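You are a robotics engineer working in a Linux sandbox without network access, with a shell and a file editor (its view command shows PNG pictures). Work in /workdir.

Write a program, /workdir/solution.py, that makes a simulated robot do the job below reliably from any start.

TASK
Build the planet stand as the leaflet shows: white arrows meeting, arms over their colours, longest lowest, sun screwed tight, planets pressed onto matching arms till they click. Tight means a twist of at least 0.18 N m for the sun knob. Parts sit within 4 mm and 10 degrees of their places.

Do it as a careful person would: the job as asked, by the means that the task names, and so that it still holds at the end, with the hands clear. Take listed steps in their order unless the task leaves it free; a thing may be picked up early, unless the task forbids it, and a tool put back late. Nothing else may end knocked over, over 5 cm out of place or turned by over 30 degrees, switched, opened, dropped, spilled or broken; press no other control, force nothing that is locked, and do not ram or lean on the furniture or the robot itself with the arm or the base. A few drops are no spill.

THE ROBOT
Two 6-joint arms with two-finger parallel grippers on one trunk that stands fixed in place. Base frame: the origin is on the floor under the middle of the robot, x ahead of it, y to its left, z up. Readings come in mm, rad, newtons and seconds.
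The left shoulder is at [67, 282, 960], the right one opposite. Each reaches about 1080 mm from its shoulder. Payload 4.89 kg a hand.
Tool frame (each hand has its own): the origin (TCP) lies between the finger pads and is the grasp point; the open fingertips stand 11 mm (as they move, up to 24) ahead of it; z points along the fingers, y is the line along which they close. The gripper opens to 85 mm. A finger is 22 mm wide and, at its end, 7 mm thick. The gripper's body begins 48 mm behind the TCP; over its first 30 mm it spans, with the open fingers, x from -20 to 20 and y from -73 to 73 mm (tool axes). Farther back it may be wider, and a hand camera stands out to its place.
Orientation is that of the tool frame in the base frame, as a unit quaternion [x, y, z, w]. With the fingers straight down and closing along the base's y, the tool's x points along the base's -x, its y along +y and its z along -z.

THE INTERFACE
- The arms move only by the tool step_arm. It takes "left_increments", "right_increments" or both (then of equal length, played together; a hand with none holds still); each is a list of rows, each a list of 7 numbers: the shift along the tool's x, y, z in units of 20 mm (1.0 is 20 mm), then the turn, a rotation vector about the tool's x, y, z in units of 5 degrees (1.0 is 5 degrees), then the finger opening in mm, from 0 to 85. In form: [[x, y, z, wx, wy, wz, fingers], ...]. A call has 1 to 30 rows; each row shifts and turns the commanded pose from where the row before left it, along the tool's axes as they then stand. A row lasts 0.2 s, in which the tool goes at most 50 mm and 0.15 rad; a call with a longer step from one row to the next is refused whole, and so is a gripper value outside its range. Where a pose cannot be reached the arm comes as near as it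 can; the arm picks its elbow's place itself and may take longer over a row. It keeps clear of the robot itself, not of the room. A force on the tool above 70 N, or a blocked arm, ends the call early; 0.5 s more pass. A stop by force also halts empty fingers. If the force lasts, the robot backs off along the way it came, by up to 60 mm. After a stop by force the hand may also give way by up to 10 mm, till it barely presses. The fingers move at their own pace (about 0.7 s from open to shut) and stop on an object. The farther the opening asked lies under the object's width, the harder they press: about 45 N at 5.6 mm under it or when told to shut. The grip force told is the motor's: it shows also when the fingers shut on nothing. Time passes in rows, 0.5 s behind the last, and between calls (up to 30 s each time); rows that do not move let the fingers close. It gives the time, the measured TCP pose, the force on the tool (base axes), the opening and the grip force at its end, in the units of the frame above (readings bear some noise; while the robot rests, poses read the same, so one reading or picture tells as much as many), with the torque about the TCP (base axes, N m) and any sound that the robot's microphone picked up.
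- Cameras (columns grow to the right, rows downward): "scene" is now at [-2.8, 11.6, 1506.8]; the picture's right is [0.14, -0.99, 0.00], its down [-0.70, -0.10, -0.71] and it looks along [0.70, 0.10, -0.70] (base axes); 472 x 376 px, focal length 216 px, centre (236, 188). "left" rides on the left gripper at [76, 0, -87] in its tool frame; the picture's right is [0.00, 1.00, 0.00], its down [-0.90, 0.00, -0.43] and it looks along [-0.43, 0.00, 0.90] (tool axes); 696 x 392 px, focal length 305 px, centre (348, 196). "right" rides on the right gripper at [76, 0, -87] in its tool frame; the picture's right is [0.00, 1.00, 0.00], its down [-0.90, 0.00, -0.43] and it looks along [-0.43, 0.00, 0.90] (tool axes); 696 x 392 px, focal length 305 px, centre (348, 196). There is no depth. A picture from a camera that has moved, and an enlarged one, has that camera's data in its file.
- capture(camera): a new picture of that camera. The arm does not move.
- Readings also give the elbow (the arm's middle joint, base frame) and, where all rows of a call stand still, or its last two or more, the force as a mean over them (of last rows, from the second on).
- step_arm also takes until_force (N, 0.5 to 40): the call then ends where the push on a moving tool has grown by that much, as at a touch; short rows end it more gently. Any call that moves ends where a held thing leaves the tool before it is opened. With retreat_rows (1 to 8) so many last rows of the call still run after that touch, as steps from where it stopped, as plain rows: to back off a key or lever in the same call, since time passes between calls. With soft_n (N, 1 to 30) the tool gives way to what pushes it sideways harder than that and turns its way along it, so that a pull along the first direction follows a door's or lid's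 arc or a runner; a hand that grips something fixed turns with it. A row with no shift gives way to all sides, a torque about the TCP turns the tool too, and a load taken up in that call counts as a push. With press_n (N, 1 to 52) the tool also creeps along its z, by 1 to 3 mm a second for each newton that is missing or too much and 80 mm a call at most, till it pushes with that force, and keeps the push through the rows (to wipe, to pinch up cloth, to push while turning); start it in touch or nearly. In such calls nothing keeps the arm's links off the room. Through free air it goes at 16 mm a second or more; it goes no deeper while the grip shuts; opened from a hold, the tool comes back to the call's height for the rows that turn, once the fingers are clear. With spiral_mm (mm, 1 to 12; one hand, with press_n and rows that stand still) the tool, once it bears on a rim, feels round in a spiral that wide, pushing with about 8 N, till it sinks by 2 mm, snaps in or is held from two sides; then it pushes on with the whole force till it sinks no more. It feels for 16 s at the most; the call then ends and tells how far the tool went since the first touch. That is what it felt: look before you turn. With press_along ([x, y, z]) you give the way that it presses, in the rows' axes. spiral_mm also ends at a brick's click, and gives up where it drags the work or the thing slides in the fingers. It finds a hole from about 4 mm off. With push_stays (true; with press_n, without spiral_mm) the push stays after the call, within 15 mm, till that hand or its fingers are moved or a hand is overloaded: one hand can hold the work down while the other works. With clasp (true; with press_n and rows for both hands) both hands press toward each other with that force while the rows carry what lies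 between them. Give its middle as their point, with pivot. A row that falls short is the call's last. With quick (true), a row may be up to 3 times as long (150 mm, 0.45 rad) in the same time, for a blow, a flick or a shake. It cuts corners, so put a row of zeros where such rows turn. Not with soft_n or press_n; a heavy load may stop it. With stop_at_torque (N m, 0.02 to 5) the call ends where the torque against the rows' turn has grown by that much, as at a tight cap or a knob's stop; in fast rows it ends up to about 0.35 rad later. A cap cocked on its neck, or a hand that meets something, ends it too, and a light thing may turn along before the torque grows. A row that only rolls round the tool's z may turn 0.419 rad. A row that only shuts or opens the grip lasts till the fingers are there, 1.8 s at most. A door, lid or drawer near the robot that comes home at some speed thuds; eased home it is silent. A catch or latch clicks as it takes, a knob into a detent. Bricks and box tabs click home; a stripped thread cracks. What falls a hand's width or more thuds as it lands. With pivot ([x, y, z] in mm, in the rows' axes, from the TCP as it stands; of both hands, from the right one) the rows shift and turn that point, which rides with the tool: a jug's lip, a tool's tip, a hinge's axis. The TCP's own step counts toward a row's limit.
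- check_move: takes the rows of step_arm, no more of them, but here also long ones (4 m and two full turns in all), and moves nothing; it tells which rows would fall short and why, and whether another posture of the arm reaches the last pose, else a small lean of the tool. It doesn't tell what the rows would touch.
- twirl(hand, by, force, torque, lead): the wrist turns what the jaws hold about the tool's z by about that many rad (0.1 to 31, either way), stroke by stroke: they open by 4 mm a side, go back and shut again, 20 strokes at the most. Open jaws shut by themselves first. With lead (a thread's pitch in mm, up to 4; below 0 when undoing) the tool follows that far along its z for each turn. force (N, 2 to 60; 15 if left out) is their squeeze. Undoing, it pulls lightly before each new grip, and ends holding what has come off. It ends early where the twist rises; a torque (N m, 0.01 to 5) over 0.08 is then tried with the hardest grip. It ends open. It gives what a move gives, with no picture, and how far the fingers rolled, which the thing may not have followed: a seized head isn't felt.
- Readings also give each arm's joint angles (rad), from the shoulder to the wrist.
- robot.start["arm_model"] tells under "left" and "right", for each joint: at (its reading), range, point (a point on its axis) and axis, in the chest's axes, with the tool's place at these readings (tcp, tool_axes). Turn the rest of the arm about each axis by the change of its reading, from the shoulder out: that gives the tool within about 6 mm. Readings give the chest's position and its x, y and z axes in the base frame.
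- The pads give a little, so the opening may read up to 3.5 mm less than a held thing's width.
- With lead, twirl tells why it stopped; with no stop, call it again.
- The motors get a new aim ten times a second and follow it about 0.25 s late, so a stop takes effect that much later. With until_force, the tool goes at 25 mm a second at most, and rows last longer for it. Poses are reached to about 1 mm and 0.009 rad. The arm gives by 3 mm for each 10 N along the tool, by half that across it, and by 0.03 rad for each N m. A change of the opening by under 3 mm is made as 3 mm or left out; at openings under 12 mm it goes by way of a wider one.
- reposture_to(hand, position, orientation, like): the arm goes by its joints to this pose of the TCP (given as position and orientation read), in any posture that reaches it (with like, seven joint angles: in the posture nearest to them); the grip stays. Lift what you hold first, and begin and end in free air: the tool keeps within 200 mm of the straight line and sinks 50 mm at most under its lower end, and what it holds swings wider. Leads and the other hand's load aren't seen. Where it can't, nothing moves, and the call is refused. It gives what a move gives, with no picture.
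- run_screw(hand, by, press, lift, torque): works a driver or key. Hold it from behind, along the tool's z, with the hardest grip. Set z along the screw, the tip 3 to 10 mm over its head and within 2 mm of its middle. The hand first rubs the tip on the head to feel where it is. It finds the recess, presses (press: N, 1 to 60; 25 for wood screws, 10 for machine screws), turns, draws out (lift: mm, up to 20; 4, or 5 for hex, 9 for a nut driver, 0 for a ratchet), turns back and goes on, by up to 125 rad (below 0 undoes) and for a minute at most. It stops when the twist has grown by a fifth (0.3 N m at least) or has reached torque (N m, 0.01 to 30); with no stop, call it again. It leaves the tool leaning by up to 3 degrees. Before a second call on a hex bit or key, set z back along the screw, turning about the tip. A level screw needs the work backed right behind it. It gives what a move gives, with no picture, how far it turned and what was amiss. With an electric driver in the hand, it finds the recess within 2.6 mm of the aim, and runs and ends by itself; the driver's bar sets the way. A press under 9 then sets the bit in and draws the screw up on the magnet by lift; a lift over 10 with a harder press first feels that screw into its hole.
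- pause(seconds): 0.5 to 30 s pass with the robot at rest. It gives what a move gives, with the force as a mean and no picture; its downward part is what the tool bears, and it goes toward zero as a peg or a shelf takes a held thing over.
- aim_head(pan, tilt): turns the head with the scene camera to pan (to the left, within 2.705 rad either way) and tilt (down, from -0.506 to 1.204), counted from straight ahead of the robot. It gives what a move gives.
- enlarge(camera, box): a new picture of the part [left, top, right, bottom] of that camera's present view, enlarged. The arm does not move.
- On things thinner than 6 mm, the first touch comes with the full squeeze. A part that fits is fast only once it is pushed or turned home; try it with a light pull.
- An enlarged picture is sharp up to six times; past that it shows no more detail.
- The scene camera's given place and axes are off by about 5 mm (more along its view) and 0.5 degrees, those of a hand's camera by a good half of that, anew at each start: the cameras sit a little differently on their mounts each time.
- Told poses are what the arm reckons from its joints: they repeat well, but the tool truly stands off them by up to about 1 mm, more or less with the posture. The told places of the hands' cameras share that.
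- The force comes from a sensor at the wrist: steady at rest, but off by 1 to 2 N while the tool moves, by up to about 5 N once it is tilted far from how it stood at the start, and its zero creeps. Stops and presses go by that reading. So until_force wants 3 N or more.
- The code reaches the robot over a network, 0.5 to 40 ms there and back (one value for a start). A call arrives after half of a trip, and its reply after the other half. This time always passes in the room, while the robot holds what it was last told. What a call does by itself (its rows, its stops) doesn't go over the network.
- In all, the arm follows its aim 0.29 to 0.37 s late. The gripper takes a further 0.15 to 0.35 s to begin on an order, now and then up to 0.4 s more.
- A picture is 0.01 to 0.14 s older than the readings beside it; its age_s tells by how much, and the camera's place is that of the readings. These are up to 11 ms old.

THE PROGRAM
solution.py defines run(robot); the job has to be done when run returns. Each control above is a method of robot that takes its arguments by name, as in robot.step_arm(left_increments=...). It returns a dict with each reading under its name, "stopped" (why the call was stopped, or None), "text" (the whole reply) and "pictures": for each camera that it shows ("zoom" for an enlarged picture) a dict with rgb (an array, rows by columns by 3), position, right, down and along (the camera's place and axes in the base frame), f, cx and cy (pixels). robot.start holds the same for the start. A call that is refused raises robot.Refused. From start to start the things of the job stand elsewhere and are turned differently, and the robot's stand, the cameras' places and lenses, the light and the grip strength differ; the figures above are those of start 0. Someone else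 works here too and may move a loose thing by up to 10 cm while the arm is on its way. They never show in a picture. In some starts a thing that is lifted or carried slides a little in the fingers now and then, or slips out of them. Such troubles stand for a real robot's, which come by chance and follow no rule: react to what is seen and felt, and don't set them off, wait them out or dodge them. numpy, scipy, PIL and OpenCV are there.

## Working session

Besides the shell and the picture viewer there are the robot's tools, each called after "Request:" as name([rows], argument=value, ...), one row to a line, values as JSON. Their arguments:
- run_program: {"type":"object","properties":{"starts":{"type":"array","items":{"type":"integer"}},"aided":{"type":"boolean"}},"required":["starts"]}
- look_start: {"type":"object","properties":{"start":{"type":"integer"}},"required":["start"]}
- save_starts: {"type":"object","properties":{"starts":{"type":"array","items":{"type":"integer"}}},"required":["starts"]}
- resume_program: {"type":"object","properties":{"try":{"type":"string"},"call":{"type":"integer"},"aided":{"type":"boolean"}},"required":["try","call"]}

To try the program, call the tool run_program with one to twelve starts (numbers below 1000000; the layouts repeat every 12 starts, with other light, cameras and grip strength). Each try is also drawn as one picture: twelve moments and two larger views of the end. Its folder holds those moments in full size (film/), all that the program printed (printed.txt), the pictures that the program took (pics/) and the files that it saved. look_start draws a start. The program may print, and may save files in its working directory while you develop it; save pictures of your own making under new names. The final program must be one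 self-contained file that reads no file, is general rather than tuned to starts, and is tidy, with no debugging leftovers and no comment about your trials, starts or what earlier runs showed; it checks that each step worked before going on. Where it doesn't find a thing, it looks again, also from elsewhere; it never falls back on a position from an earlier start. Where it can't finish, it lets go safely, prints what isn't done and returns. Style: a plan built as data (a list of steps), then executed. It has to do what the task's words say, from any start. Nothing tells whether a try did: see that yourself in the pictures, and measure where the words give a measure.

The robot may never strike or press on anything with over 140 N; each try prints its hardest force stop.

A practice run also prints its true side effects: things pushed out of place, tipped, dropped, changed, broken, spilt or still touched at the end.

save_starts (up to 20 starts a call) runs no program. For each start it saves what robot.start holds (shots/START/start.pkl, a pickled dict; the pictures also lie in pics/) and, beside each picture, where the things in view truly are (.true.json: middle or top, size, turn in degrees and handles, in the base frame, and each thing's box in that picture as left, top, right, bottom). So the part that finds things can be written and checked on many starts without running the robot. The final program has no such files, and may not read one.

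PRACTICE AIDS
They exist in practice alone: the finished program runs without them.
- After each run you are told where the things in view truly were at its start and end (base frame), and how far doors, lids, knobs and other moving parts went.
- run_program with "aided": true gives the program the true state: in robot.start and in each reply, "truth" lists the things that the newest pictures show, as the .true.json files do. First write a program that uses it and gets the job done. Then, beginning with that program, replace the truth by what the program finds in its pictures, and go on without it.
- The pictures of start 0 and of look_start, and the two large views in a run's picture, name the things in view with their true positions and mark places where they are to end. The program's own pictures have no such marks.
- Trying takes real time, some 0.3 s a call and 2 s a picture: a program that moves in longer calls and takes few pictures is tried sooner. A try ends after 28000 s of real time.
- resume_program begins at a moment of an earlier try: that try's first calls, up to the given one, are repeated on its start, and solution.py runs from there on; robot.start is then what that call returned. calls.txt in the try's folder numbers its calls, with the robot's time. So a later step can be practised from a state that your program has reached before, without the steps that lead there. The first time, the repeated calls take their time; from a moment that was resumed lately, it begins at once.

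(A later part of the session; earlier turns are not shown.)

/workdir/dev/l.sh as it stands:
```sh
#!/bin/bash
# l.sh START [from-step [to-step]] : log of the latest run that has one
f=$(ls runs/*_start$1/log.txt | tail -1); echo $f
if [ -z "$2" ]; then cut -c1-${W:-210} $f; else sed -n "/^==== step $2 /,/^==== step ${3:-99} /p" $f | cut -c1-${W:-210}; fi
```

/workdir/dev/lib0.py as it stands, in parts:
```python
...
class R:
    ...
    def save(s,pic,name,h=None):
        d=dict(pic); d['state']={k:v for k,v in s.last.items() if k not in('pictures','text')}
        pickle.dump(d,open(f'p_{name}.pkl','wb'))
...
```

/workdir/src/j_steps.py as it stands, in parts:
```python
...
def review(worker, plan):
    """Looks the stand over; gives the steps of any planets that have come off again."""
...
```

```bash
cd /workdir && cat src/a_geometry.py src/b_shapes.py src/c_parts.py
```

```text
"""Builds the planet stand: dial, five arms with spacers, sun knob, five planets.

Lengths are in mm, forces in N, angles in degrees.  A frame is a 4x4 matrix.
"""
from collections import Counter
from collections.abc import Callable
from contextlib import suppress
from dataclasses import dataclass, field, replace
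from functools import cached_property, lru_cache
from itertools import product

import cv2
import numpy as np
from scipy.ndimage import gaussian_filter1d
from scipy.spatial.transform import Rotation

# --------------------------------------------------------------------------
# Frames
# --------------------------------------------------------------------------

UP = np.array([0.0, 0.0, 1.0])


def frame(place=(0, 0, 0), axes=None):
    result = np.eye(4)
    result[:3, 3] = place
    if axes is not None:
        result[:3, :3] = axes
    return result


def turn(vector):
    """The rotation matrix of a rotation vector in degrees."""
    return Rotation.from_rotvec(np.radians(vector)).as_matrix()


def turn_between(first, second):
    """The rotation vector in degrees that takes one set of axes to another."""
    return np.degrees(Rotation.from_matrix(second[:3, :3] @ first[:3, :3].T).as_rotvec())


def inverse(pose):
    return frame(-pose[:3, :3].T @ pose[:3, 3], pose[:3, :3].T)


def carry(pose, points):
    return np.asarray(points, float) @ pose[:3, :3].T + pose[:3, 3]


def shifted(pose, shift):
    return frame(pose[:3, 3] + shift, pose[:3, :3])


def raised(pose, height):
    return shifted(pose, height * UP)


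def turned(pose, vector, pivot=None):
    """The pose turned about a pivot (its own origin if none is given)."""
    pivot = pose[:3, 3] if pivot is None else pivot
    rotation = turn(vector)
    return frame(pivot + rotation @ (pose[:3, 3] - pivot), rotation @ pose[:3, :3])


def unit(vectors):
    return vectors / np.maximum(np.linalg.norm(vectors, axis=-1, keepdims=True), 1e-9)


def heading(degrees):
    radians = np.radians(np.asarray(degrees, float))
    return np.stack([np.cos(radians), np.sin(radians), np.zeros_like(radians)], -1)


def bearing(vector):
    return float(np.degrees(np.arctan2(vector[1], vector[0])))


def wrapped(degrees):
    return (degrees + 180) % 360 - 180


def swing(first, second):
    """The shortest rotation vector that takes one direction to another."""
    axis = np.cross(first, second)
    return unit(axis) * np.degrees(np.arctan2(np.linalg.norm(axis), np.dot(first, second)))


def tilt_of(pose):
    return float(np.degrees(np.arccos(np.clip(pose[2, 2], -1, 1))))


def level(place, yaw=0.0):
    return frame(place, turn(yaw * UP))


def span(low, high, step):
    return np.arange(low, high + step / 2, step, dtype=float)


def grid(xs, ys, height):
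    return np.stack(np.meshgrid(xs, ys, [height]), -1).reshape(-1, 3)


# --------------------------------------------------------------------------
# Shapes
# --------------------------------------------------------------------------

def line_samples(start, end, spacing):
    """Points along a straight edge, each with the edge's direction: rows of six."""
    count = int(np.clip(round(np.linalg.norm(end - start) / spacing), 1, 120))
    points = start + np.outer((np.arange(count) + 0.5) / count, end - start)
    return np.hstack([points, np.tile(unit(end - start), (count, 1))])


def circle_samples(centre, radius, spacing, axes=np.eye(3)):
    count = int(np.clip(2 * np.pi * radius / spacing, 12, 96))
    angles = np.arange(count) * 360 / count
    return np.hstack([centre + radius * heading(angles) @ axes.T, heading(angles + 90) @ axes.T])


@dataclass
class Prism:
    """A round, oblong (4 sides) or hexagonal solid along z; outline lists (radius, z) upward."""
    colour: str
    outline: list
    sides: int = 0
    at: tuple = (0.0, 0.0)
    longer: float = 0.0
    hole: "Prism" = None

    def beside(self, points):
        x, y = abs(points[..., 0] - self.at[0]), abs(points[..., 1] - self.at[1])
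        if self.sides == 6:
            across = np.maximum(x, 0.5 * x + 0.866 * y)
        elif self.sides == 4:
            across = np.maximum(x - self.longer, y)
        else:
            across = np.hypot(x, y)
        radii, heights = np.transpose(self.outline)
        return across - np.interp(points[..., 2], heights, radii)

    def distance(self, points):
        z = points[..., 2]
        result = np.maximum(self.beside(points), np.maximum(self.outline[0][1] - z, z - self.outline[-1][1]))
        return result if self.hole is None else np.maximum(result, -self.hole.beside(points))

    def upright_edges(self, radius, z, eye):
        """Where the upright edges, or a round solid's flanks as seen from the eye, pass at height z."""
        if self.sides == 4:
            flat = np.array([[1, 1, 0], [-1, 1, 0], [-1, -1, 0], [1, -1, 0]]) * [radius + self.longer, radius, 0]
        elif self.sides == 6:
            flat = heading(np.arange(30.0, 390, 60)) * radius / 0.866
        else:
            toward = eye[:2] - self.at
            half = np.degrees(np.arccos(min(radius / max(np.linalg.norm(toward), 1e-6), 1.0)))
            flat = heading(bearing(toward) + np.array([-half, half])) * radius
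        return flat + [*self.at, z]

    def edges(self, eye, spacing):
        rings = [self.upright_edges(radius, z, eye) for radius, z in self.outline]
        found = [line_samples(a, b, spacing) for low, high in zip(rings, rings[1:])
                 for a, b in zip(low, high) if np.linalg.norm(b - a) > spacing / 2]
        for ring, (radius, z) in zip(rings, self.outline):
            if self.sides:
                found += [line_samples(a, b, spacing) for a, b in zip(ring, np.roll(ring, 1, 0))]
            else:
                found.append(circle_samples(np.array([*self.at, z]), radius, spacing))
        return np.vstack(found + ([self.hole.edges(eye, spacing)] if self.hole else []))

    @cached_property
    def skin(self):
        """Points that outline the solid from every side."""
        solid = replace(self, hole=None)
        eyes = 1e4 * heading(np.array([0.0] if self.sides else [0.0, 60.0, 120.0]))
        return np.unique(np.vstack([solid.edges(eye, 4.0)[:, :3] for eye in eyes]).round(2), axis=0)


@dataclass
class Ball:
    colour: str
    radius: float

    def distance(self, points):
        return np.linalg.norm(points, axis=-1) - self.radius

    def edges(self, eye, spacing):
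        share = self.radius / np.linalg.norm(eye)
        return circle_samples(eye * share ** 2, self.radius * np.sqrt(1 - share ** 2), spacing / 2,
                              turn(swing(UP, unit(eye))))

    @cached_property
    def skin(self):
        return np.vstack([circle_samples(z * self.radius * UP, self.radius * np.sqrt(1 - z * z), 5.0)[:, :3]
                          for z in np.sin(np.radians(np.arange(-80, 81, 20)))])


@dataclass
class Print:
    """Straight edges of a pattern on a surface, each given by its two ends."""
    ends: np.ndarray
    colour: str = None

    def distance(self, points):
        return np.full(points.shape[:-1], np.inf)

    def edges(self, eye, spacing):
        return np.vstack([line_samples(start, end, spacing) for start, end in np.asarray(self.ends, float)])

    @cached_property
    def skin(self):
        return np.reshape(self.ends, (-1, 3))

    @property
    def inside(self):
        return self.skin.mean(0) + np.vstack([np.zeros(3), self.ends[:, 0] - self.skin.mean(0)]) / 2

    @property
    def outside(self):
        return self.skin.mean(0) + 2 * (self.ends.mean(1) - self.skin.mean(0))


def disc(colour, radius, low, high, chamfer=0.0, **more):
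    outline = [(radius - chamfer, low), (radius, low + chamfer), (radius, high - chamfer), (radius - chamfer, high)]
    return Prism(colour, outline if chamfer else outline[1:3], **more)


def block(colour, xs, ys, zs):
    half_x, half_y = abs(xs[1] - xs[0]) / 2, abs(ys[1] - ys[0]) / 2
    return Prism(colour, [(half_y, min(zs)), (half_y, max(zs))], 4, (np.mean(xs), np.mean(ys)), half_x - half_y)


@dataclass(eq=False)
class Body:
    """Solids that move together."""
    name: str
    solids: list
    pose: np.ndarray = field(default_factory=frame)
    skin: np.ndarray = None

    def __post_init__(self):
        if self.skin is None:
            self.skin = np.vstack([solid.skin for solid in self.solids])

    @property
    def place(self):
        return self.pose[:3, 3]

    def at(self, pose):
        return replace(self, pose=pose)

    def points(self):
        return carry(self.pose, self.skin)

    def distance(self, points):
        local = carry(inverse(self.pose), points)
        return np.min([solid.distance(local) for solid in self.solids], axis=0)


def gap_between(first, second):
    """The least distance between two bodies; below zero where they overlap."""
    gap = second.distance(first.points()).min()
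    return gap if gap > 45 else min(gap, first.distance(second.points()).min())


# --------------------------------------------------------------------------
# The kit.  A ring's origin is the middle of its hole, a knob's the middle of
# its ball, the base's the foot of the post.  z is up when a part is in place;
# x runs along an arm, and the white arrows lie on y.
# --------------------------------------------------------------------------

ARM_LENGTHS = {"blue": 122.0, "orange": 104.0, "red": 88.0, "green": 72.0, "grey": 56.0}
SECTORS = {"blue": 0.0, "red": 120.0, "grey": 180.0, "orange": 240.0, "green": 300.0}
PLANET_RADII = {"grey": 12.0, "green": 14.0, "red": 13.0, "orange": 17.0, "blue": 16.0}
BASE_HEIGHT, TRAY_HEIGHT, DIAL_RADIUS = 24.0, 9.0, 81.5
HEX_HEIGHT, POST_HEIGHT = 113.0, 125.0
BOSS_TOP, PEG_TOP = 16.0, 23.5
THREAD_PITCH = 1.25
BAR_WIDTH, FINGER_PLAY = 13.0, 10.0


@dataclass(eq=False)
class Part(Body):
    """A part of the kit.

    width is what the fingers span, give or take the leeway;
    looks are sets of marks, from exact to rough, and a mark pairs a colour with points that show it;
    tilts are the ways in which it may lie other than level; way is how far it goes down its post or peg.
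    """
    knob: bool = False
    keyed: bool = False
    width: float = 0.0
    leeway: float = 0.0
    looks: list = ()
    tilts: list = ()
    way: float = 0.0

    @property
    def opening(self):
        """How far the fingers open to pass round the part."""
        return self.width + FINGER_PLAY + 2 * self.leeway

    @property
    def depth(self):
        """How far the underside lies below the origin."""
        return -self.skin[:, 2].min()


def around(radius, z=0.0, count=16):
    return radius * heading(np.arange(count) * 360 / count) + z * UP


def in_shades(colour, marks):
    """The marks, and for a colour that the base's own can be taken for, the same in its bright shade."""
    bright = [(name.replace(colour, f"bright {colour}"), points) for name, points in marks]
    return [marks, bright] if colour in ("grey", "blue") else [marks]


def arrow(tip, foot, z):
    corners = np.array([(0, tip, z), (12, foot, z), (-12, foot, z)], float)
    return Print(np.stack([corners, np.roll(corners, 1, 0)], 1), "white")


def hexagonal_hole(low, high):
    return disc("brass", 6.4, low, high, sides=6)


def make_post():
    return Body("post", [
        Prism("brass", [(6, 0), (6, HEX_HEIGHT - 3.4), (4.3, HEX_HEIGHT + 0.4)], sides=6),
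        Prism("brass", [(4, HEX_HEIGHT + 0.4), (4, POST_HEIGHT - 1.5), (3, POST_HEIGHT)])])


def make_base():
    marble = Prism("marble", [(100, -BASE_HEIGHT), (100, -8), (96, 0)])
    marks = [("dark", np.vstack([around(72), around(93, count=32), around(97, -18, 32)])),
             ("brass", np.outer(span(20, 110, 10), UP))]
    return Part("base", [marble, arrow(82, 94.3, 0.1)], looks=[marks])


def make_dial():
    corners = np.array([[[radius * heading(angle + side) - 4.9 * UP for radius in (23, 61)]
                         for side in (-11.5, 11.5)] for angle in SECTORS.values()])
    hole, pointer = hexagonal_hole(-8, 5), arrow(DIAL_RADIUS, 65.5, -4.9)
    solids = [disc("brass", 18, -5, 5, hole=hole), disc("navy", DIAL_RADIUS, -8, -5, hole=hole), pointer,
              *(Print(edges, colour) for edges, colour in zip(corners, SECTORS))]
    marks = [("brass", around(14, 3)), ("navy", 45 * heading(span(30, 330, 60)) - 5 * UP), ("white", pointer.inside)]
    marks += [(colour, np.outer(span(30, 54, 8), heading(angle)) - 5 * UP) for colour, angle in SECTORS.items()]
    return Part("dial", solids, keyed=True, width=36, looks=[marks, marks[:4]], tilts=around(10, count=6))


def make_arm(colour):
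    length = ARM_LENGTHS[colour]
    solids = [disc("brass", 14, -5, 5, 0.6, hole=hexagonal_hole(-5, 5)),
              block(colour, (12, length + 7), (-6, 6), (-5, 3)),
              disc("brass", 5.75, 3, BOSS_TOP, at=(length, 0)),
              Prism("brass", [(2.4, BOSS_TOP), (2.4, PEG_TOP - 1.3), (1.4, PEG_TOP)], at=(length, 0))]
    bar = grid(span(22, length - 14, 5), (-3, 3), 0)
    marks, rough = [("brass", around(11, 3)), (colour, bar)], [("brass", around(5, 7)), (colour, bar + 4 * UP)]
    tilts = [*around(12, count=4), (0, 25, 0), (0, -25, 0), *((roll, 0, 0) for roll in (-115, -90, 90, 115))]
    return Part(f"{colour} arm", solids, keyed=True, width=28, looks=[marks, *in_shades(colour, rough)], tilts=tilts)


def make_spacer():
    hole = Prism("brass", [(8.35, -5), (7.35, -4), (7.35, 4), (8.35, 5)])
    marks = [("brass", np.vstack([around(10, 4), around(10.5, -1)])), ("not brass", around(20))]
    rough = [("brass", np.vstack([around(4, 1), around(7, 4), around(4, 7)])), ("not brass", around(22))]
    tilts = [*around(33, count=6), *90 * heading(span(195, 345, 30))]
    return Part("spacer", [disc("brass", 12.5, -5, 5, 0.6, hole=hole)], width=25, looks=[marks, rough], tilts=tilts)


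def make_knob(name, colour, radius, collar, start, end, bore):
    """A ball with a collar that reaches from start to end below its middle."""
    ball = Ball(colour, radius)
    hole = Prism("brass", [(bore + 1.4, -end), (bore, 1.5 - end), (bore, -start)])
    marks = [(colour, 0.85 * ball.skin[::2]), (f"not {colour}", around(1.7 * radius))]
    rough = in_shades(colour, [(colour, 0.45 * ball.skin[::2]), marks[1]]) if colour != "brass" else []
    tilts = [*around(82, count=12), *around(125, count=7), *around(163, count=3)]
    return Part(name, [ball, disc("brass", collar, -end, -start, hole=hole)], knob=True, width=2 * radius,
                looks=[marks, *rough], tilts=tilts)


def make_planet(colour):
    radius = PLANET_RADII[colour]
    return make_knob(f"{colour} planet", colour, radius, 7.4, radius - 1, radius + 7.2, 2.9)


def make_sun():
    return make_knob("sun", "brass", 20.0, 14.0, 16.5, 30.0, 4.0)


def makeshift(part):
    """The part for a rough hold: a knob as a ball with something sticking out, an arm with its bar first."""
    if part.knob:
        sticking_out = part.depth - part.width / 2
        return replace(part, solids=part.solids[:1], skin=None, pose=level(part.place), leeway=sticking_out)
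    if part.name.endswith("arm"):
        hub, bar, *rest = part.solids
        return replace(part, solids=[bar, hub, *rest], width=BAR_WIDTH, leeway=3.0)
    return part


def make_tray():
    return Body("tray", [block("wood", (-420, 420), (-160, 160), (-TRAY_HEIGHT, 0))])


def make_pins():
    return Body("pins", [disc("brass", 2.8, 0, 8, at=(385, y)) for y in span(-124, 124, 62)])


def make_leaflet():
    across = span(-200, 200, 20)
    marks = [("white", grid(12, across, 45)), ("white", grid(2, across, 8)), ("wood", grid(-12, across, 0)),
             ("wood", grid(span(0, 40, 10), (-228, 228), 0)), ("white", grid((4, 8), (-205, 205), 20))]
    return Part("leaflet", [block("paper", (0, 130), (-222, 222), (0, 320))], keyed=True, looks=[marks])
```

```bash
cd /workdir && cat src/i_work.py
```

```text
# --------------------------------------------------------------------------
# Finding, fetching and setting down
# --------------------------------------------------------------------------

ROUGH_FIT, FAIR_FIT, GOOD_FIT, SURE_FIT = 0.2, 0.33, 0.45, 0.65
SEARCH_PLACES = ((0, -40), (0, -40), (0, -190), (0, 110), (250, -60), (-250, -60), (470, 0), (-470, 0))


def extent(part):
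    return np.ptp(part.skin, axis=0).max()


def middle_of(part):
    return carry(part.pose, (part.skin.min(0) + part.skin.max(0)) / 2)


def close_ups(hand, part):
    """An enlarged picture of a knob or a ring's hub, and for a long part the whole picture too."""
    if part.knob:
        return [hand.look(middle_of(part), extent(part) + 22)]
    return [hand.look(part.place, part.width + 24)] + ([hand.look()] if part.keyed else [])


class Worker:
    """The two hands, of which one is busy while the other is parked, and what is known of the bench.

    failed_grips holds the directions along which the fingers have closed in vain since they last took something.
    """

    def __init__(self, robot, parts):
        self.robot = robot
        self.hands = [Hand(robot, side) for side in ("left", "right")]
        self.bench = Bench()
        self.wanted = list(parts)
        self.scene_correction = np.eye(4)
        self.busy = None
        self.failed_grips = []

    # Moving

    def parking(self, hand):
        return frame((400, np.sign(hand.arm.shoulder[1]) * 410, self.bench.floor + 340 if self.bench.tray else 1090),
                     DOWN)

    def travel(self, hand, target):
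        if self.busy not in (None, hand):
            self.park()
        self.busy = hand
        if np.linalg.norm(hand.pose[:3, 3] - target[:3, 3]) < 3 and np.linalg.norm(turn_between(hand.pose, target)) < 2:
            return
        poses = route(hand, target, self.bench)
        if poses is None and hand.arm.strain(raised(hand.pose, 40), 4) < np.inf:
            hand.shift(40 * UP, until_force=8)
            poses = route(hand, target, self.bench)
        if poses is None:
            raise Trouble("no free way for the arm")
        stopped = hand.follow(poses)
        hand.check_grip()
        if stopped or np.linalg.norm(hand.pose[:3, 3] - target[:3, 3]) > 20:
            raise Trouble("the arm did not get there")
        hand.settle(target, 2.5)

    def park(self):
        if self.busy is not None:
            self.travel(self.busy, self.parking(self.busy))
            self.busy = None

    def go_and_look(self, point, distance, subject=(), shunned=()):
        """Takes a hand to where it sees the point, hidden by nothing but the subject; returns that hand."""
        obstacles = self.bench.obstacles()
        screens = [body for body in obstacles if all(body.pose is not part.pose for part in subject)]
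        for hand in sorted(self.hands, key=lambda hand: np.linalg.norm(point - hand.arm.shoulder)):
            pose = viewpoint(hand, point, obstacles, screens, distance, shunned)
            if pose is not None:
                self.travel(hand, pose)
                hand.grip(WIDE_OPEN)
                return hand
        raise NoViewpoint("no place to look from")

    # Finding

    def get_ready(self):
        """Parks the hands, checks the cameras and finds what is on the table."""
        bench = self.bench
        for hand in self.hands:
            hand.follow(hand.arm.blend(hand.pose, self.parking(hand)))
            hand.rest()
            hand.calibrate()
        for pan, tilt in ((0.05, 0.74), (0.35, 0.74), (-0.25, 0.74), (0.05, 0.9), (0.05, 0.6)):
            self.robot.aim_head(pan=pan, tilt=tilt)
            first = self.overview()
            seen = spot_base(first, (875, 0, USUAL_TABLE_HEIGHT + BASE_HEIGHT), (325, 500))
            if seen is not None:
                break
        else:
            raise Trouble("the base is not to be seen")
        bench.base = seen
        bench.find_fixtures(first, seen)
        if not self.measure_base():
            raise Trouble("the base cannot be made out")
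        view = self.overview()
        shift = bench.base.place - fit_stand(bench.base, [view], (9, 9, 9, 0, 0, 0))[0].place
        first.pose = view.pose = shifted(view.told, shift)
        self.scene_correction = inverse(view.told) @ view.pose
        bench.find_fixtures(first, seen.at(level((*(seen.place + shift)[:2], bench.base.place[2]))))
        self.survey(view)

    def measure_base(self):
        """Measures the base from close by; tells whether that worked."""
        bench, shunned = self.bench, []
        for _ in range(4):
            hand = self.go_and_look(bench.base.place + 60 * UP, 260, bench.stand(), shunned)
            wide = hand.look()
            shunned.append(wide.pose[:3, 2])
            base = spot_base(wide, bench.base.place, (130, 130), bench.tray)
            if base is None:
                continue
            rings = [part.at(base.pose @ inverse(bench.base.pose) @ part.pose) for part in bench.built]
            views = [wide, *(hand.look(carry(base.pose, point), size)
                             for point, size in (((0, 0, HEX_HEIGHT), 50), ((0, 80, 0), 70)))]
            base, share = fit_stand(base, views, (2, 2, 2, 0, 0, 1), rings)
            if share > GOOD_FIT and arrow_contrast(base, views[2]) > 0.5:
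                bench.move_base(base)
                return True
        return False

    def overview(self):
        """The table as the scene camera sees it with the hands parked."""
        self.park()
        blockers = [body for hand in self.hands for body in hand.bodies()]
        return survey_picture(self.robot, self.scene_correction, blockers)

    def survey(self, view=None):
        self.bench.loose = self.bench.spot_parts(view or self.overview(), self.wanted)

    def wanted_part(self, name):
        return next(part for part in self.wanted if part.name == name)

    def missing(self):
        """The wanted parts that are not known to lie anywhere."""
        names = Counter(part.name for part in self.wanted) - Counter(part.name for part in self.bench.loose)
        return [self.wanted_part(name) for name in names.elements()]

    def search_round(self, name):
        """Looks for a part with the hands' cameras, place by place, each time from another side."""
        bench, part, rays = self.bench, self.wanted_part(name), []
        for place in SEARCH_PLACES:
            with suppress(Trouble):
                subject = [bench.base, *bench.stand(), *bench.loose]
                view = self.go_and_look(carry(bench.tray.pose, (*place, 0)), 330, subject, rays[-1:]).look()
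                rays.append(view.pose[:3, 2])
                larger = [other for other in bench.loose if size_rank(other) <= size_rank(part)]
                found = bench.spot_parts(view, [part], larger)
                bench.loose += found
                if found:
                    yield

    def searches(self, name):
        """Looks ever more thoroughly for a part, pausing whenever there may be something new."""
        yield
        for _ in range(2):
            self.survey()
            yield
        yield from self.search_round(name)
        self.bench.phantoms = []

    def easiest(self, name):
        """The loose part of this name that has most room round it, or None."""
        def room(part):
            return min(body.distance(part.place[None])[0] for body in (self.bench.base, *self.bench.loose)
                       if body is not part)
        return max((part for part in self.bench.loose if part.name == name), key=room, default=None)

    def locate(self, part):
        """Measures a loose part from close by; None if it is not there."""
        bench, shunned, best, least = self.bench, [], None, GOOD_FIT
        while len(shunned) < 3 and least < SURE_FIT:
            try:
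                hand = self.go_and_look(middle_of(part) if part.keyed else part.place, 200, [part], shunned)
            except NoViewpoint:
                break
            wide = hand.look()
            spotted = bench.look_round(wide, part)
            guess = spotted or part
            close = hand.look(middle_of(guess) if guess.keyed else guess.place, extent(guess) + 36)
            bench.loose += bench.spot_parts(wide, self.missing(), [guess, *bench.loose], guess.place, (70, 70))
            others = [other for other in (*bench.loose, *bench.stand())
                      if other is not part and other.distance(guess.place[None])[0] < 60]
            seen, share = fit_lying(guess, close, bench.levels(guess), others)
            if share > (least if spotted else SURE_FIT):
                best, least = seen, share
            if shunned and not spotted:
                break
            shunned.append(wide.pose[:3, 2])
        bench.update(part, best)
        if best is None:
            bench.phantoms.append(part)
        return best

    def find(self, name):
        for _ in self.searches(name):
            part = self.easiest(name)
            part = part and self.locate(part)
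            if part is not None:
                return part
        raise Trouble(f"the {name} is not to be found")

    def inspect(self, goal):
        """Looks whether a part that is not lying about sits on its post or peg."""
        bench = self.bench
        bench.perched = []
        hand = self.go_and_look(goal.place + goal.way / 2 * UP, 230, bench.stand())
        view = hand.look(goal.place + goal.way / 2 * UP, goal.way + goal.width + 30)
        fits = [fit(goal.at(raised(goal.pose, height)), [view], (1, 1, 2, 3, 3, 2 * goal.keyed), bench.stand())
                for height in span(0, goal.way, 5)]
        seen, share = max(fits, key=lambda found: found[1] * (found[0].place[2] > goal.place[2] - 3))
        if share > SURE_FIT and np.linalg.norm(seen.place[:2] - goal.place[:2]) < 4:
            bench.perched = [seen]

    def surroundings(self, part):
        """All but the part, with what it lies on lowered till it just bears it."""
        supports = self.bench.supports()
        sunk = np.clip(min(gap_between(part, support) for support in supports), -5, 0)
        return [body.at(raised(body.pose, sunk)) if body in supports else body for body in self.bench.obstacles(part)]

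    # Holding

    def close_in(self, hand, part, grasp, way=UP):
        """Brings the open fingers round a part against the way out; returns the part as seen from just before."""
        hand.opening = part.opening
        self.travel(hand, shifted(part.pose @ grasp, 40 * way))
        flat = not part.knob and tilt_of(part.pose) < 1
        spread = (1.5, 1.5, 0.15, 0.1, 0.1, part.keyed) if flat else (1.5, 1.5, 1.5, 2, 2, part.keyed)
        views, stand = close_ups(hand, part), self.bench.built + [self.bench.post]
        seen, share = fit_rolled(*fit(part, views, spread, stand), views[0], stand)
        moved = np.linalg.norm(seen.place - part.place)
        if share < (ROUGH_FIT if part.leeway else GOOD_FIT) or moved > 6 + part.leeway:
            raise Trouble(f"the {part.name} has moved")
        target = shifted(part.pose @ grasp, seen.place - part.place)
        hand.settle(shifted(target, 14 * way), 1.0)
        if hand.move(target, 4, until_force=5):
            if (hand.pose - target)[:3, 3] @ way > 2.5 + part.leeway:
                hand.shift(20 * way)
                raise Trouble(f"the fingers met something at the {part.name}")
            hand.shift(0.8 * way)
        return seen

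    def take_hold(self, hand, part, grasp):
        self.failed_grips.append((part.pose @ grasp.pose)[:3, 1])
        seen = self.close_in(hand, part, grasp.pose, grasp.way)
        hand.grip(SHUT)
        hand.held, hand.picked_at = seen.at(inverse(hand.pose) @ seen.pose), hand.pose
        hand.held.pose[1, 3] = inverse(grasp.pose)[1, 3]
        self.bench.update(part, None)
        self.bench.perched = []
        hand.check_grip()

    def pick_up(self, hand, part, grasp):
        self.take_hold(hand, part, grasp)
        hand.shift(40 * grasp.way, 10)
        self.check_hold(hand)
        self.failed_grips = []

    def check_hold(self, hand):
        """Measures how the part sits in the fingers."""
        hand.check_grip()
        load = hand.load
        views = close_ups(hand, load)
        spreads = ((1, 1, 0.3, 0.4, 0.4, 1) if load.keyed else (1, 1, 1, 4, 4, 0),
                   (2, 2, 2, 5, 5, 3 * load.keyed), (4, 4, 4, 12, 12, 5 * load.keyed))
        stand = self.bench.stand()
        seen, share = fit_rolled(*fit_widening(load, views, spreads, stand), views[0], stand)
        if share > (FAIR_FIT if np.linalg.norm(seen.place - load.place) < 1.5 else GOOD_FIT):
            hand.held = seen.at(CAMERA_MOUNT @ inverse(views[0].told) @ seen.pose)
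        elif not load.leeway:
            raise Trouble(f"the {load.name} is not properly in the hand")

    def let_go(self, hand, rise=40):
        part = hand.load
        hand.held = None
        hand.grip(part.opening)
        hand.shift(rise * UP)
        return part

    def set_down(self, hand, goal):
        """Lays the held part on the tray; the goal's own part is placed and turned to suit the way there."""
        own = hand.held.name == goal.name and not hand.held.leeway
        onward = placing_costs(goal, self.bench.obstacles()) if own else no_cost
        target = laying_pose(hand, self.hands, self.bench, onward)
        self.travel(hand, raised(target, 30))
        hand.move(raised(target, -8), 5, until_force=4)
        hand.check_grip()
        laid = self.let_go(hand)
        self.bench.update(None, self.wanted_part(laid.name).at(laid.pose))

    def put_back(self, hand):
        """Lowers the held part till it touches, if possible where it was taken, and lets go."""
        with suppress(Trouble):
            self.travel(hand, raised(hand.picked_at, 40))
        if hand.held is not None:
            hand.shift((self.bench.floor - hand.load.place[2]) * UP, 8, until_force=4)
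            self.let_go(hand)

    def lay_aside(self, part, goal):
        """Takes a part in any grasp, however shallow or rough, to a clear place; tells whether there was a grasp."""
        obstacles = self.surroundings(part)
        holds = [part, makeshift(part)][::-1 if len(self.failed_grips) % 3 == 2 else 1]
        for lift, hold in product((0, 2, 3.5), dict.fromkeys(holds)):
            _, hand, grasp = choose_grasp(hold, self.hands, obstacles, self.failed_grips, lift=lift)
            if hand is not None:
                self.pick_up(hand, hold, grasp)
                self.set_down(hand, goal)
                return True
        return False

    def make_room(self, part, goal):
        """Lays aside the nearest of the part's neighbours that can be grasped."""
        others = [other for other in self.bench.loose if other is not part and gap_between(other, part) < 30]
        for other in sorted(others, key=lambda other: gap_between(other, part)):
            other = self.locate(other) if other in self.bench.loose else None
            if other is not None and self.lay_aside(other, goal):
                return
        raise Trouble(f"the {part.name} cannot be grasped where it lies")

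    def fetch(self, goal):
        """Takes the part in a grasp that will do for its goal, laying it down on the way if need be."""
        for relays in range(6):
            part = self.find(goal.name)
            obstacles = self.surroundings(part)
            cost, hand, grasp = choose_grasp(part, self.hands, obstacles, self.failed_grips,
                                             placing_costs(goal, obstacles))
            if cost < 9 + 3 * relays and len(self.failed_grips) < 2:
                self.pick_up(hand, part, grasp)
                if placing_pose(hand, goal, self.bench.obstacles()) is not None:
                    return hand
                self.set_down(hand, goal)
            elif not self.lay_aside(part, goal):
                self.make_room(part, goal)
        raise Trouble(f"no grasp takes the {goal.name} to its place")

    def take_perched(self, goal):
        """Takes hold of the part that sits on its post or peg."""
        part = self.bench.perched[0]
        obstacles = self.bench.obstacles(part)

        def onward(hand, grasp):
            return awkwardness(hand, shifted(part.pose, goal.place - part.place) @ grasp.pose, goal, obstacles)

        _, hand, grasp = choose_grasp(part, self.hands, obstacles, self.failed_grips, onward)
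        if hand is None:
            raise Trouble(f"the {part.name} cannot be grasped where it sits")
        self.take_hold(hand, part, grasp)
        return hand
```

```bash
cd /workdir && python3 -c "
from PIL import Image
import numpy as np
out=Image.new('RGB',(1500,1000))
for i,s in enumerate((88,91,95,93,92,84)):
    im=Image.open(f'runs/043_start{s}/review.jpg')
    a=np.asarray(im).astype(int)
    c=im.crop((500,130,900,397)).resize((500,334),Image.LANCZOS)
    out.paste(c,((i%3)*500,(i//3)*334))
out.crop((0,0,1500,668)).save('/tmp/m.png')
"; dev/l.sh 95 735 800 | cut -c1-220
```

```text
runs/043_start95/log.txt
```

View /tmp/m.png

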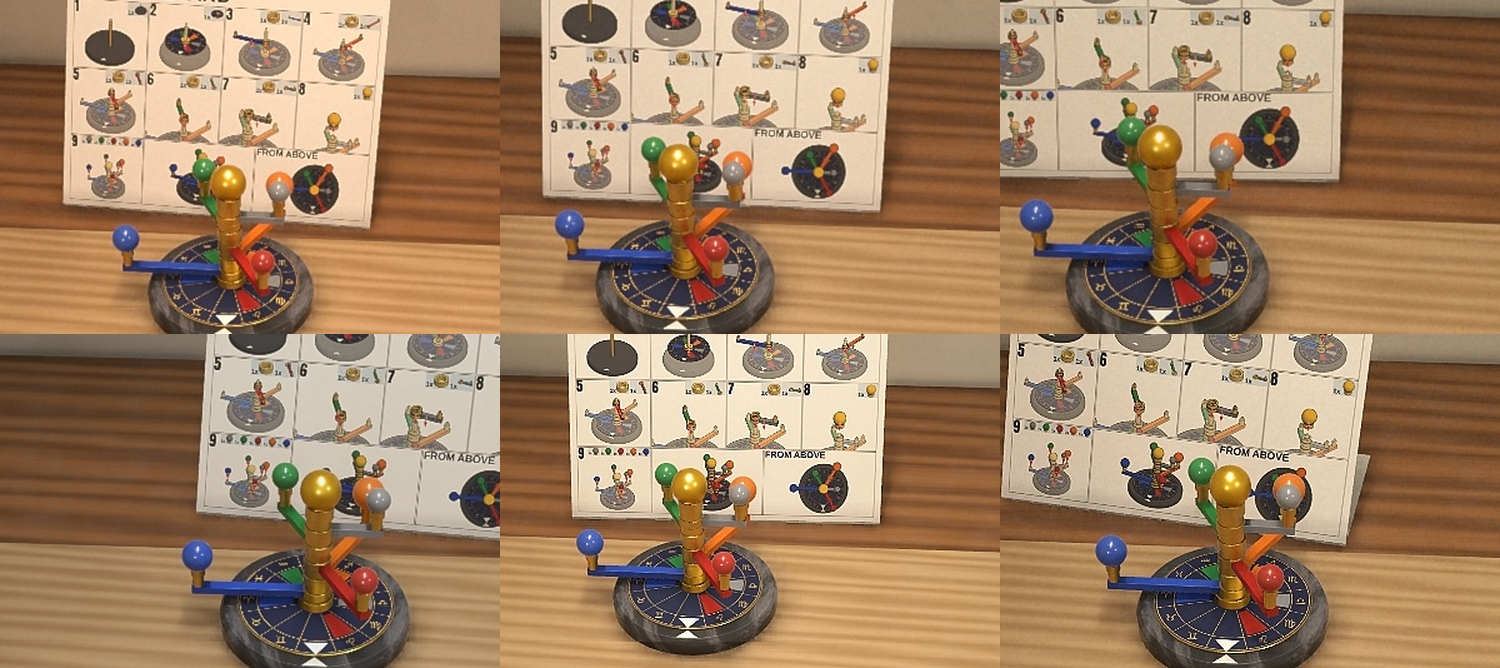

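```bash
cd /workdir && cat dev/l.sh; grep -n "====\|measure_base" runs/043_start95/log.txt | cut -c1-200 | head -60
```

```text
#!/bin/bash
# l.sh START [from-step [to-step]] : log of the latest run that has one
f=$(ls runs/*_start$1/log.txt | tail -1); echo $f
if [ -z "$2" ]; then cut -c1-${W:-210} $f; else sed -n "/^==== step $2 /,/^==== step ${3:-99} /p" $f | cut -c1-${W:-210}; fi
17:16 16s l travel<go_and_look<measure_base n=18  837.7 158.1 969.7 F 0.3 0.3 0.2 T -0.03 0.06 -0.01 w 85.1 0.0  
19:   fit14 measure_base base q=0.83 at [860.45 133.84 772.86] d [-0.24  0.38  1.57] rot [ 0.    0.   -0.02] tilt 0.0 yaw 90.0
25:==== step 0 dial call 26 time 20.9
52:==== step 1 blue arm call 54 time 82.7
91:==== step 2 spacer call 97 time 132.7
119:==== step 3 orange arm call 123 time 185.0
149:==== step 4 spacer call 155 time 233.6
173:==== step 5 red arm call 177 time 271.7
214:==== step 6 spacer call 222 time 327.3
233:238 360s l travel<go_and_look<measure_base n=18  829.9 151.7 980.7 F 0.6 0.2 0.1 T -0.06 0.12 0.01 w 38.1 0.1  
234:239 361s l rest<grip<go_and_look<measure_base n=1  829.7 152.0 979.7 F 0.7 0.9 -0.3 T -0.11 0.12 -0.01 w 84.8 0.0  
236:   fit65 measure_base base q=0.79 at [860.66 134.   773.09] d [-0.2   0.51  1.69] rot [0.   0.   0.03] tilt 0.0 yaw 90.0
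280:==== step 7 green arm call 276 time 411.3
329:==== step 8 spacer call 331 time 466.4
361:==== step 9 grey arm call 361 time 515.1
391:==== step 10 spacer call 391 time 571.0
422:==== step 11 sun call 420 time 613.3
579:==== step 12 orange planet call 561 time 922.7
611:==== step 13 green planet call 592 time 989.9
658:==== step 14 grey planet call 636 time 1085.9
689:==== step 15 red planet call 666 time 1141.7
720:==== step 16 blue planet call 696 time 1194.4
756:==== step 12 orange planet call 732 time 1250.6
783:764 1325s l travel<go_and_look<measure_base n=15  827.1 125.0 981.7 F 0.9 -0.6 -0.1 T 0.08 0.13 0.01 w 58.4 0.1  
784:765 1326s l rest<grip<go_and_look<measure_base n=1  827.1 125.1 980.7 F 0.6 -0.5 -0.6 T 0.07 0.1 -0.01 w 85.1 0.1  
786:   fit165 measure_base base q=0.68 at [863.24 130.33 772.6 ] d [-0.48 -0.02  1.44] rot [-0.   -0.    0.52] tilt 0.0 yaw 87.5
806:780 1371s l travel<go_and_look<measure_base n=3  847.5 80.5 976.2 F 1.0 -0.1 -0.7 T 0.08 0.15 0.04 w 85.1 0.0  
807:782 1376s l travel<go_and_look<measure_base n=16  829.3 120.8 979.5 F 1.0 -0.4 -0.3 T 0.06 0.15 0.01 w 85.1 0.0  
809:   fit173 measure_base base q=0.66 at [863.28 130.33 772.65] d [-0.4   0.02  1.1 ] rot [0.   0.   0.51] tilt 0.0 yaw 87.5
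829:797 1416s l travel<go_and_look<measure_base n=16  829.3 120.7 981.0 F 1.3 0.4 -0.3 T -0.02 0.21 0.01 w 85.1 0.1  
831:   fit181 measure_base base q=0.66 at [863.35 130.38 772.44] d [-0.42  0.07  1.26] rot [-0.   -0.    0.38] tilt 0.0 yaw 87.4
883:854 1555s l travel<go_and_look<measure_base n=4  848.5 79.6 976.2 F 1.1 0.0 -1.1 T 0.06 0.16 0.04 w 85.1 0.2  
884:856 1560s l travel<go_and_look<measure_base n=16  828.8 121.3 979.6 F 0.8 -0.3 -0.1 T 0.06 0.12 0.01 w 85.1 0.0  
886:   fit195 measure_base base q=0.64 at [863.48 130.61 771.84] d [-0.17  0.29  0.56] rot [-0.    0.    0.63] tilt 0.0 yaw 87.6
936:911 1698s l travel<go_and_look<measure_base n=4  848.3 81.3 975.3 F 1.2 -0.1 -0.5 T 0.07 0.2 0.03 w 85.1 0.1  
937:913 1702s l travel<go_and_look<measure_base n=16  828.7 121.2 981.6 F 1.5 -0.4 0.1 T 0.08 0.21 0.01 w 85.1 0.1  
939:   fit209 measure_base base q=0.64 at [863.52 130.61 772.01] d [-0.23  0.33  0.79] rot [ 0.   -0.    0.63] tilt 0.0 yaw 87.6
956:930 1749s l travel<go_and_look<measure_base n=18  833.2 149.0 978.7 F 1.2 -0.5 0.1 T 0.09 0.16 0.0 w 85.1 0.1  
958:   fit216 measure_base base q=0.67 at [863.42 129.5  771.39] d [ 0.08 -0.04  0.32] rot [-0.    0.    0.22] tilt 0.0 yaw 87.2
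979:946 1823s l travel<go_and_look<measure_base n=18  832.9 148.6 977.2 F 0.9 0.1 0.2 T -0.02 0.15 0.03 w 85.1 0.0  
982:   fit222 measure_base base q=0.67 at [863.04 129.64 771.86] d [-0.18 -0.21  0.47] rot [-0.   -0.    0.29] tilt 0.0 yaw 87.3
1037:1007 1974s l travel<go_and_look<measure_base n=4  848.0 78.8 975.4 F 1.0 0.0 -1.0 T 0.04 0.14 0.04 w 85.1 0.0  
1038:1009 1979s l travel<go_and_look<measure_base n=16  828.7 120.2 980.0 F 1.2 -0.8 -0.4 T 0.14 0.19 0.01 w 85.1 0.1  
1040:   fit238 measure_base base q=0.62 at [863.38 130.79 771.72] d [-0.22  0.27  0.71] rot [-0.   -0.    0.68] tilt 0.0 yaw 87.7
1101:==== end 1073 2129.1
```

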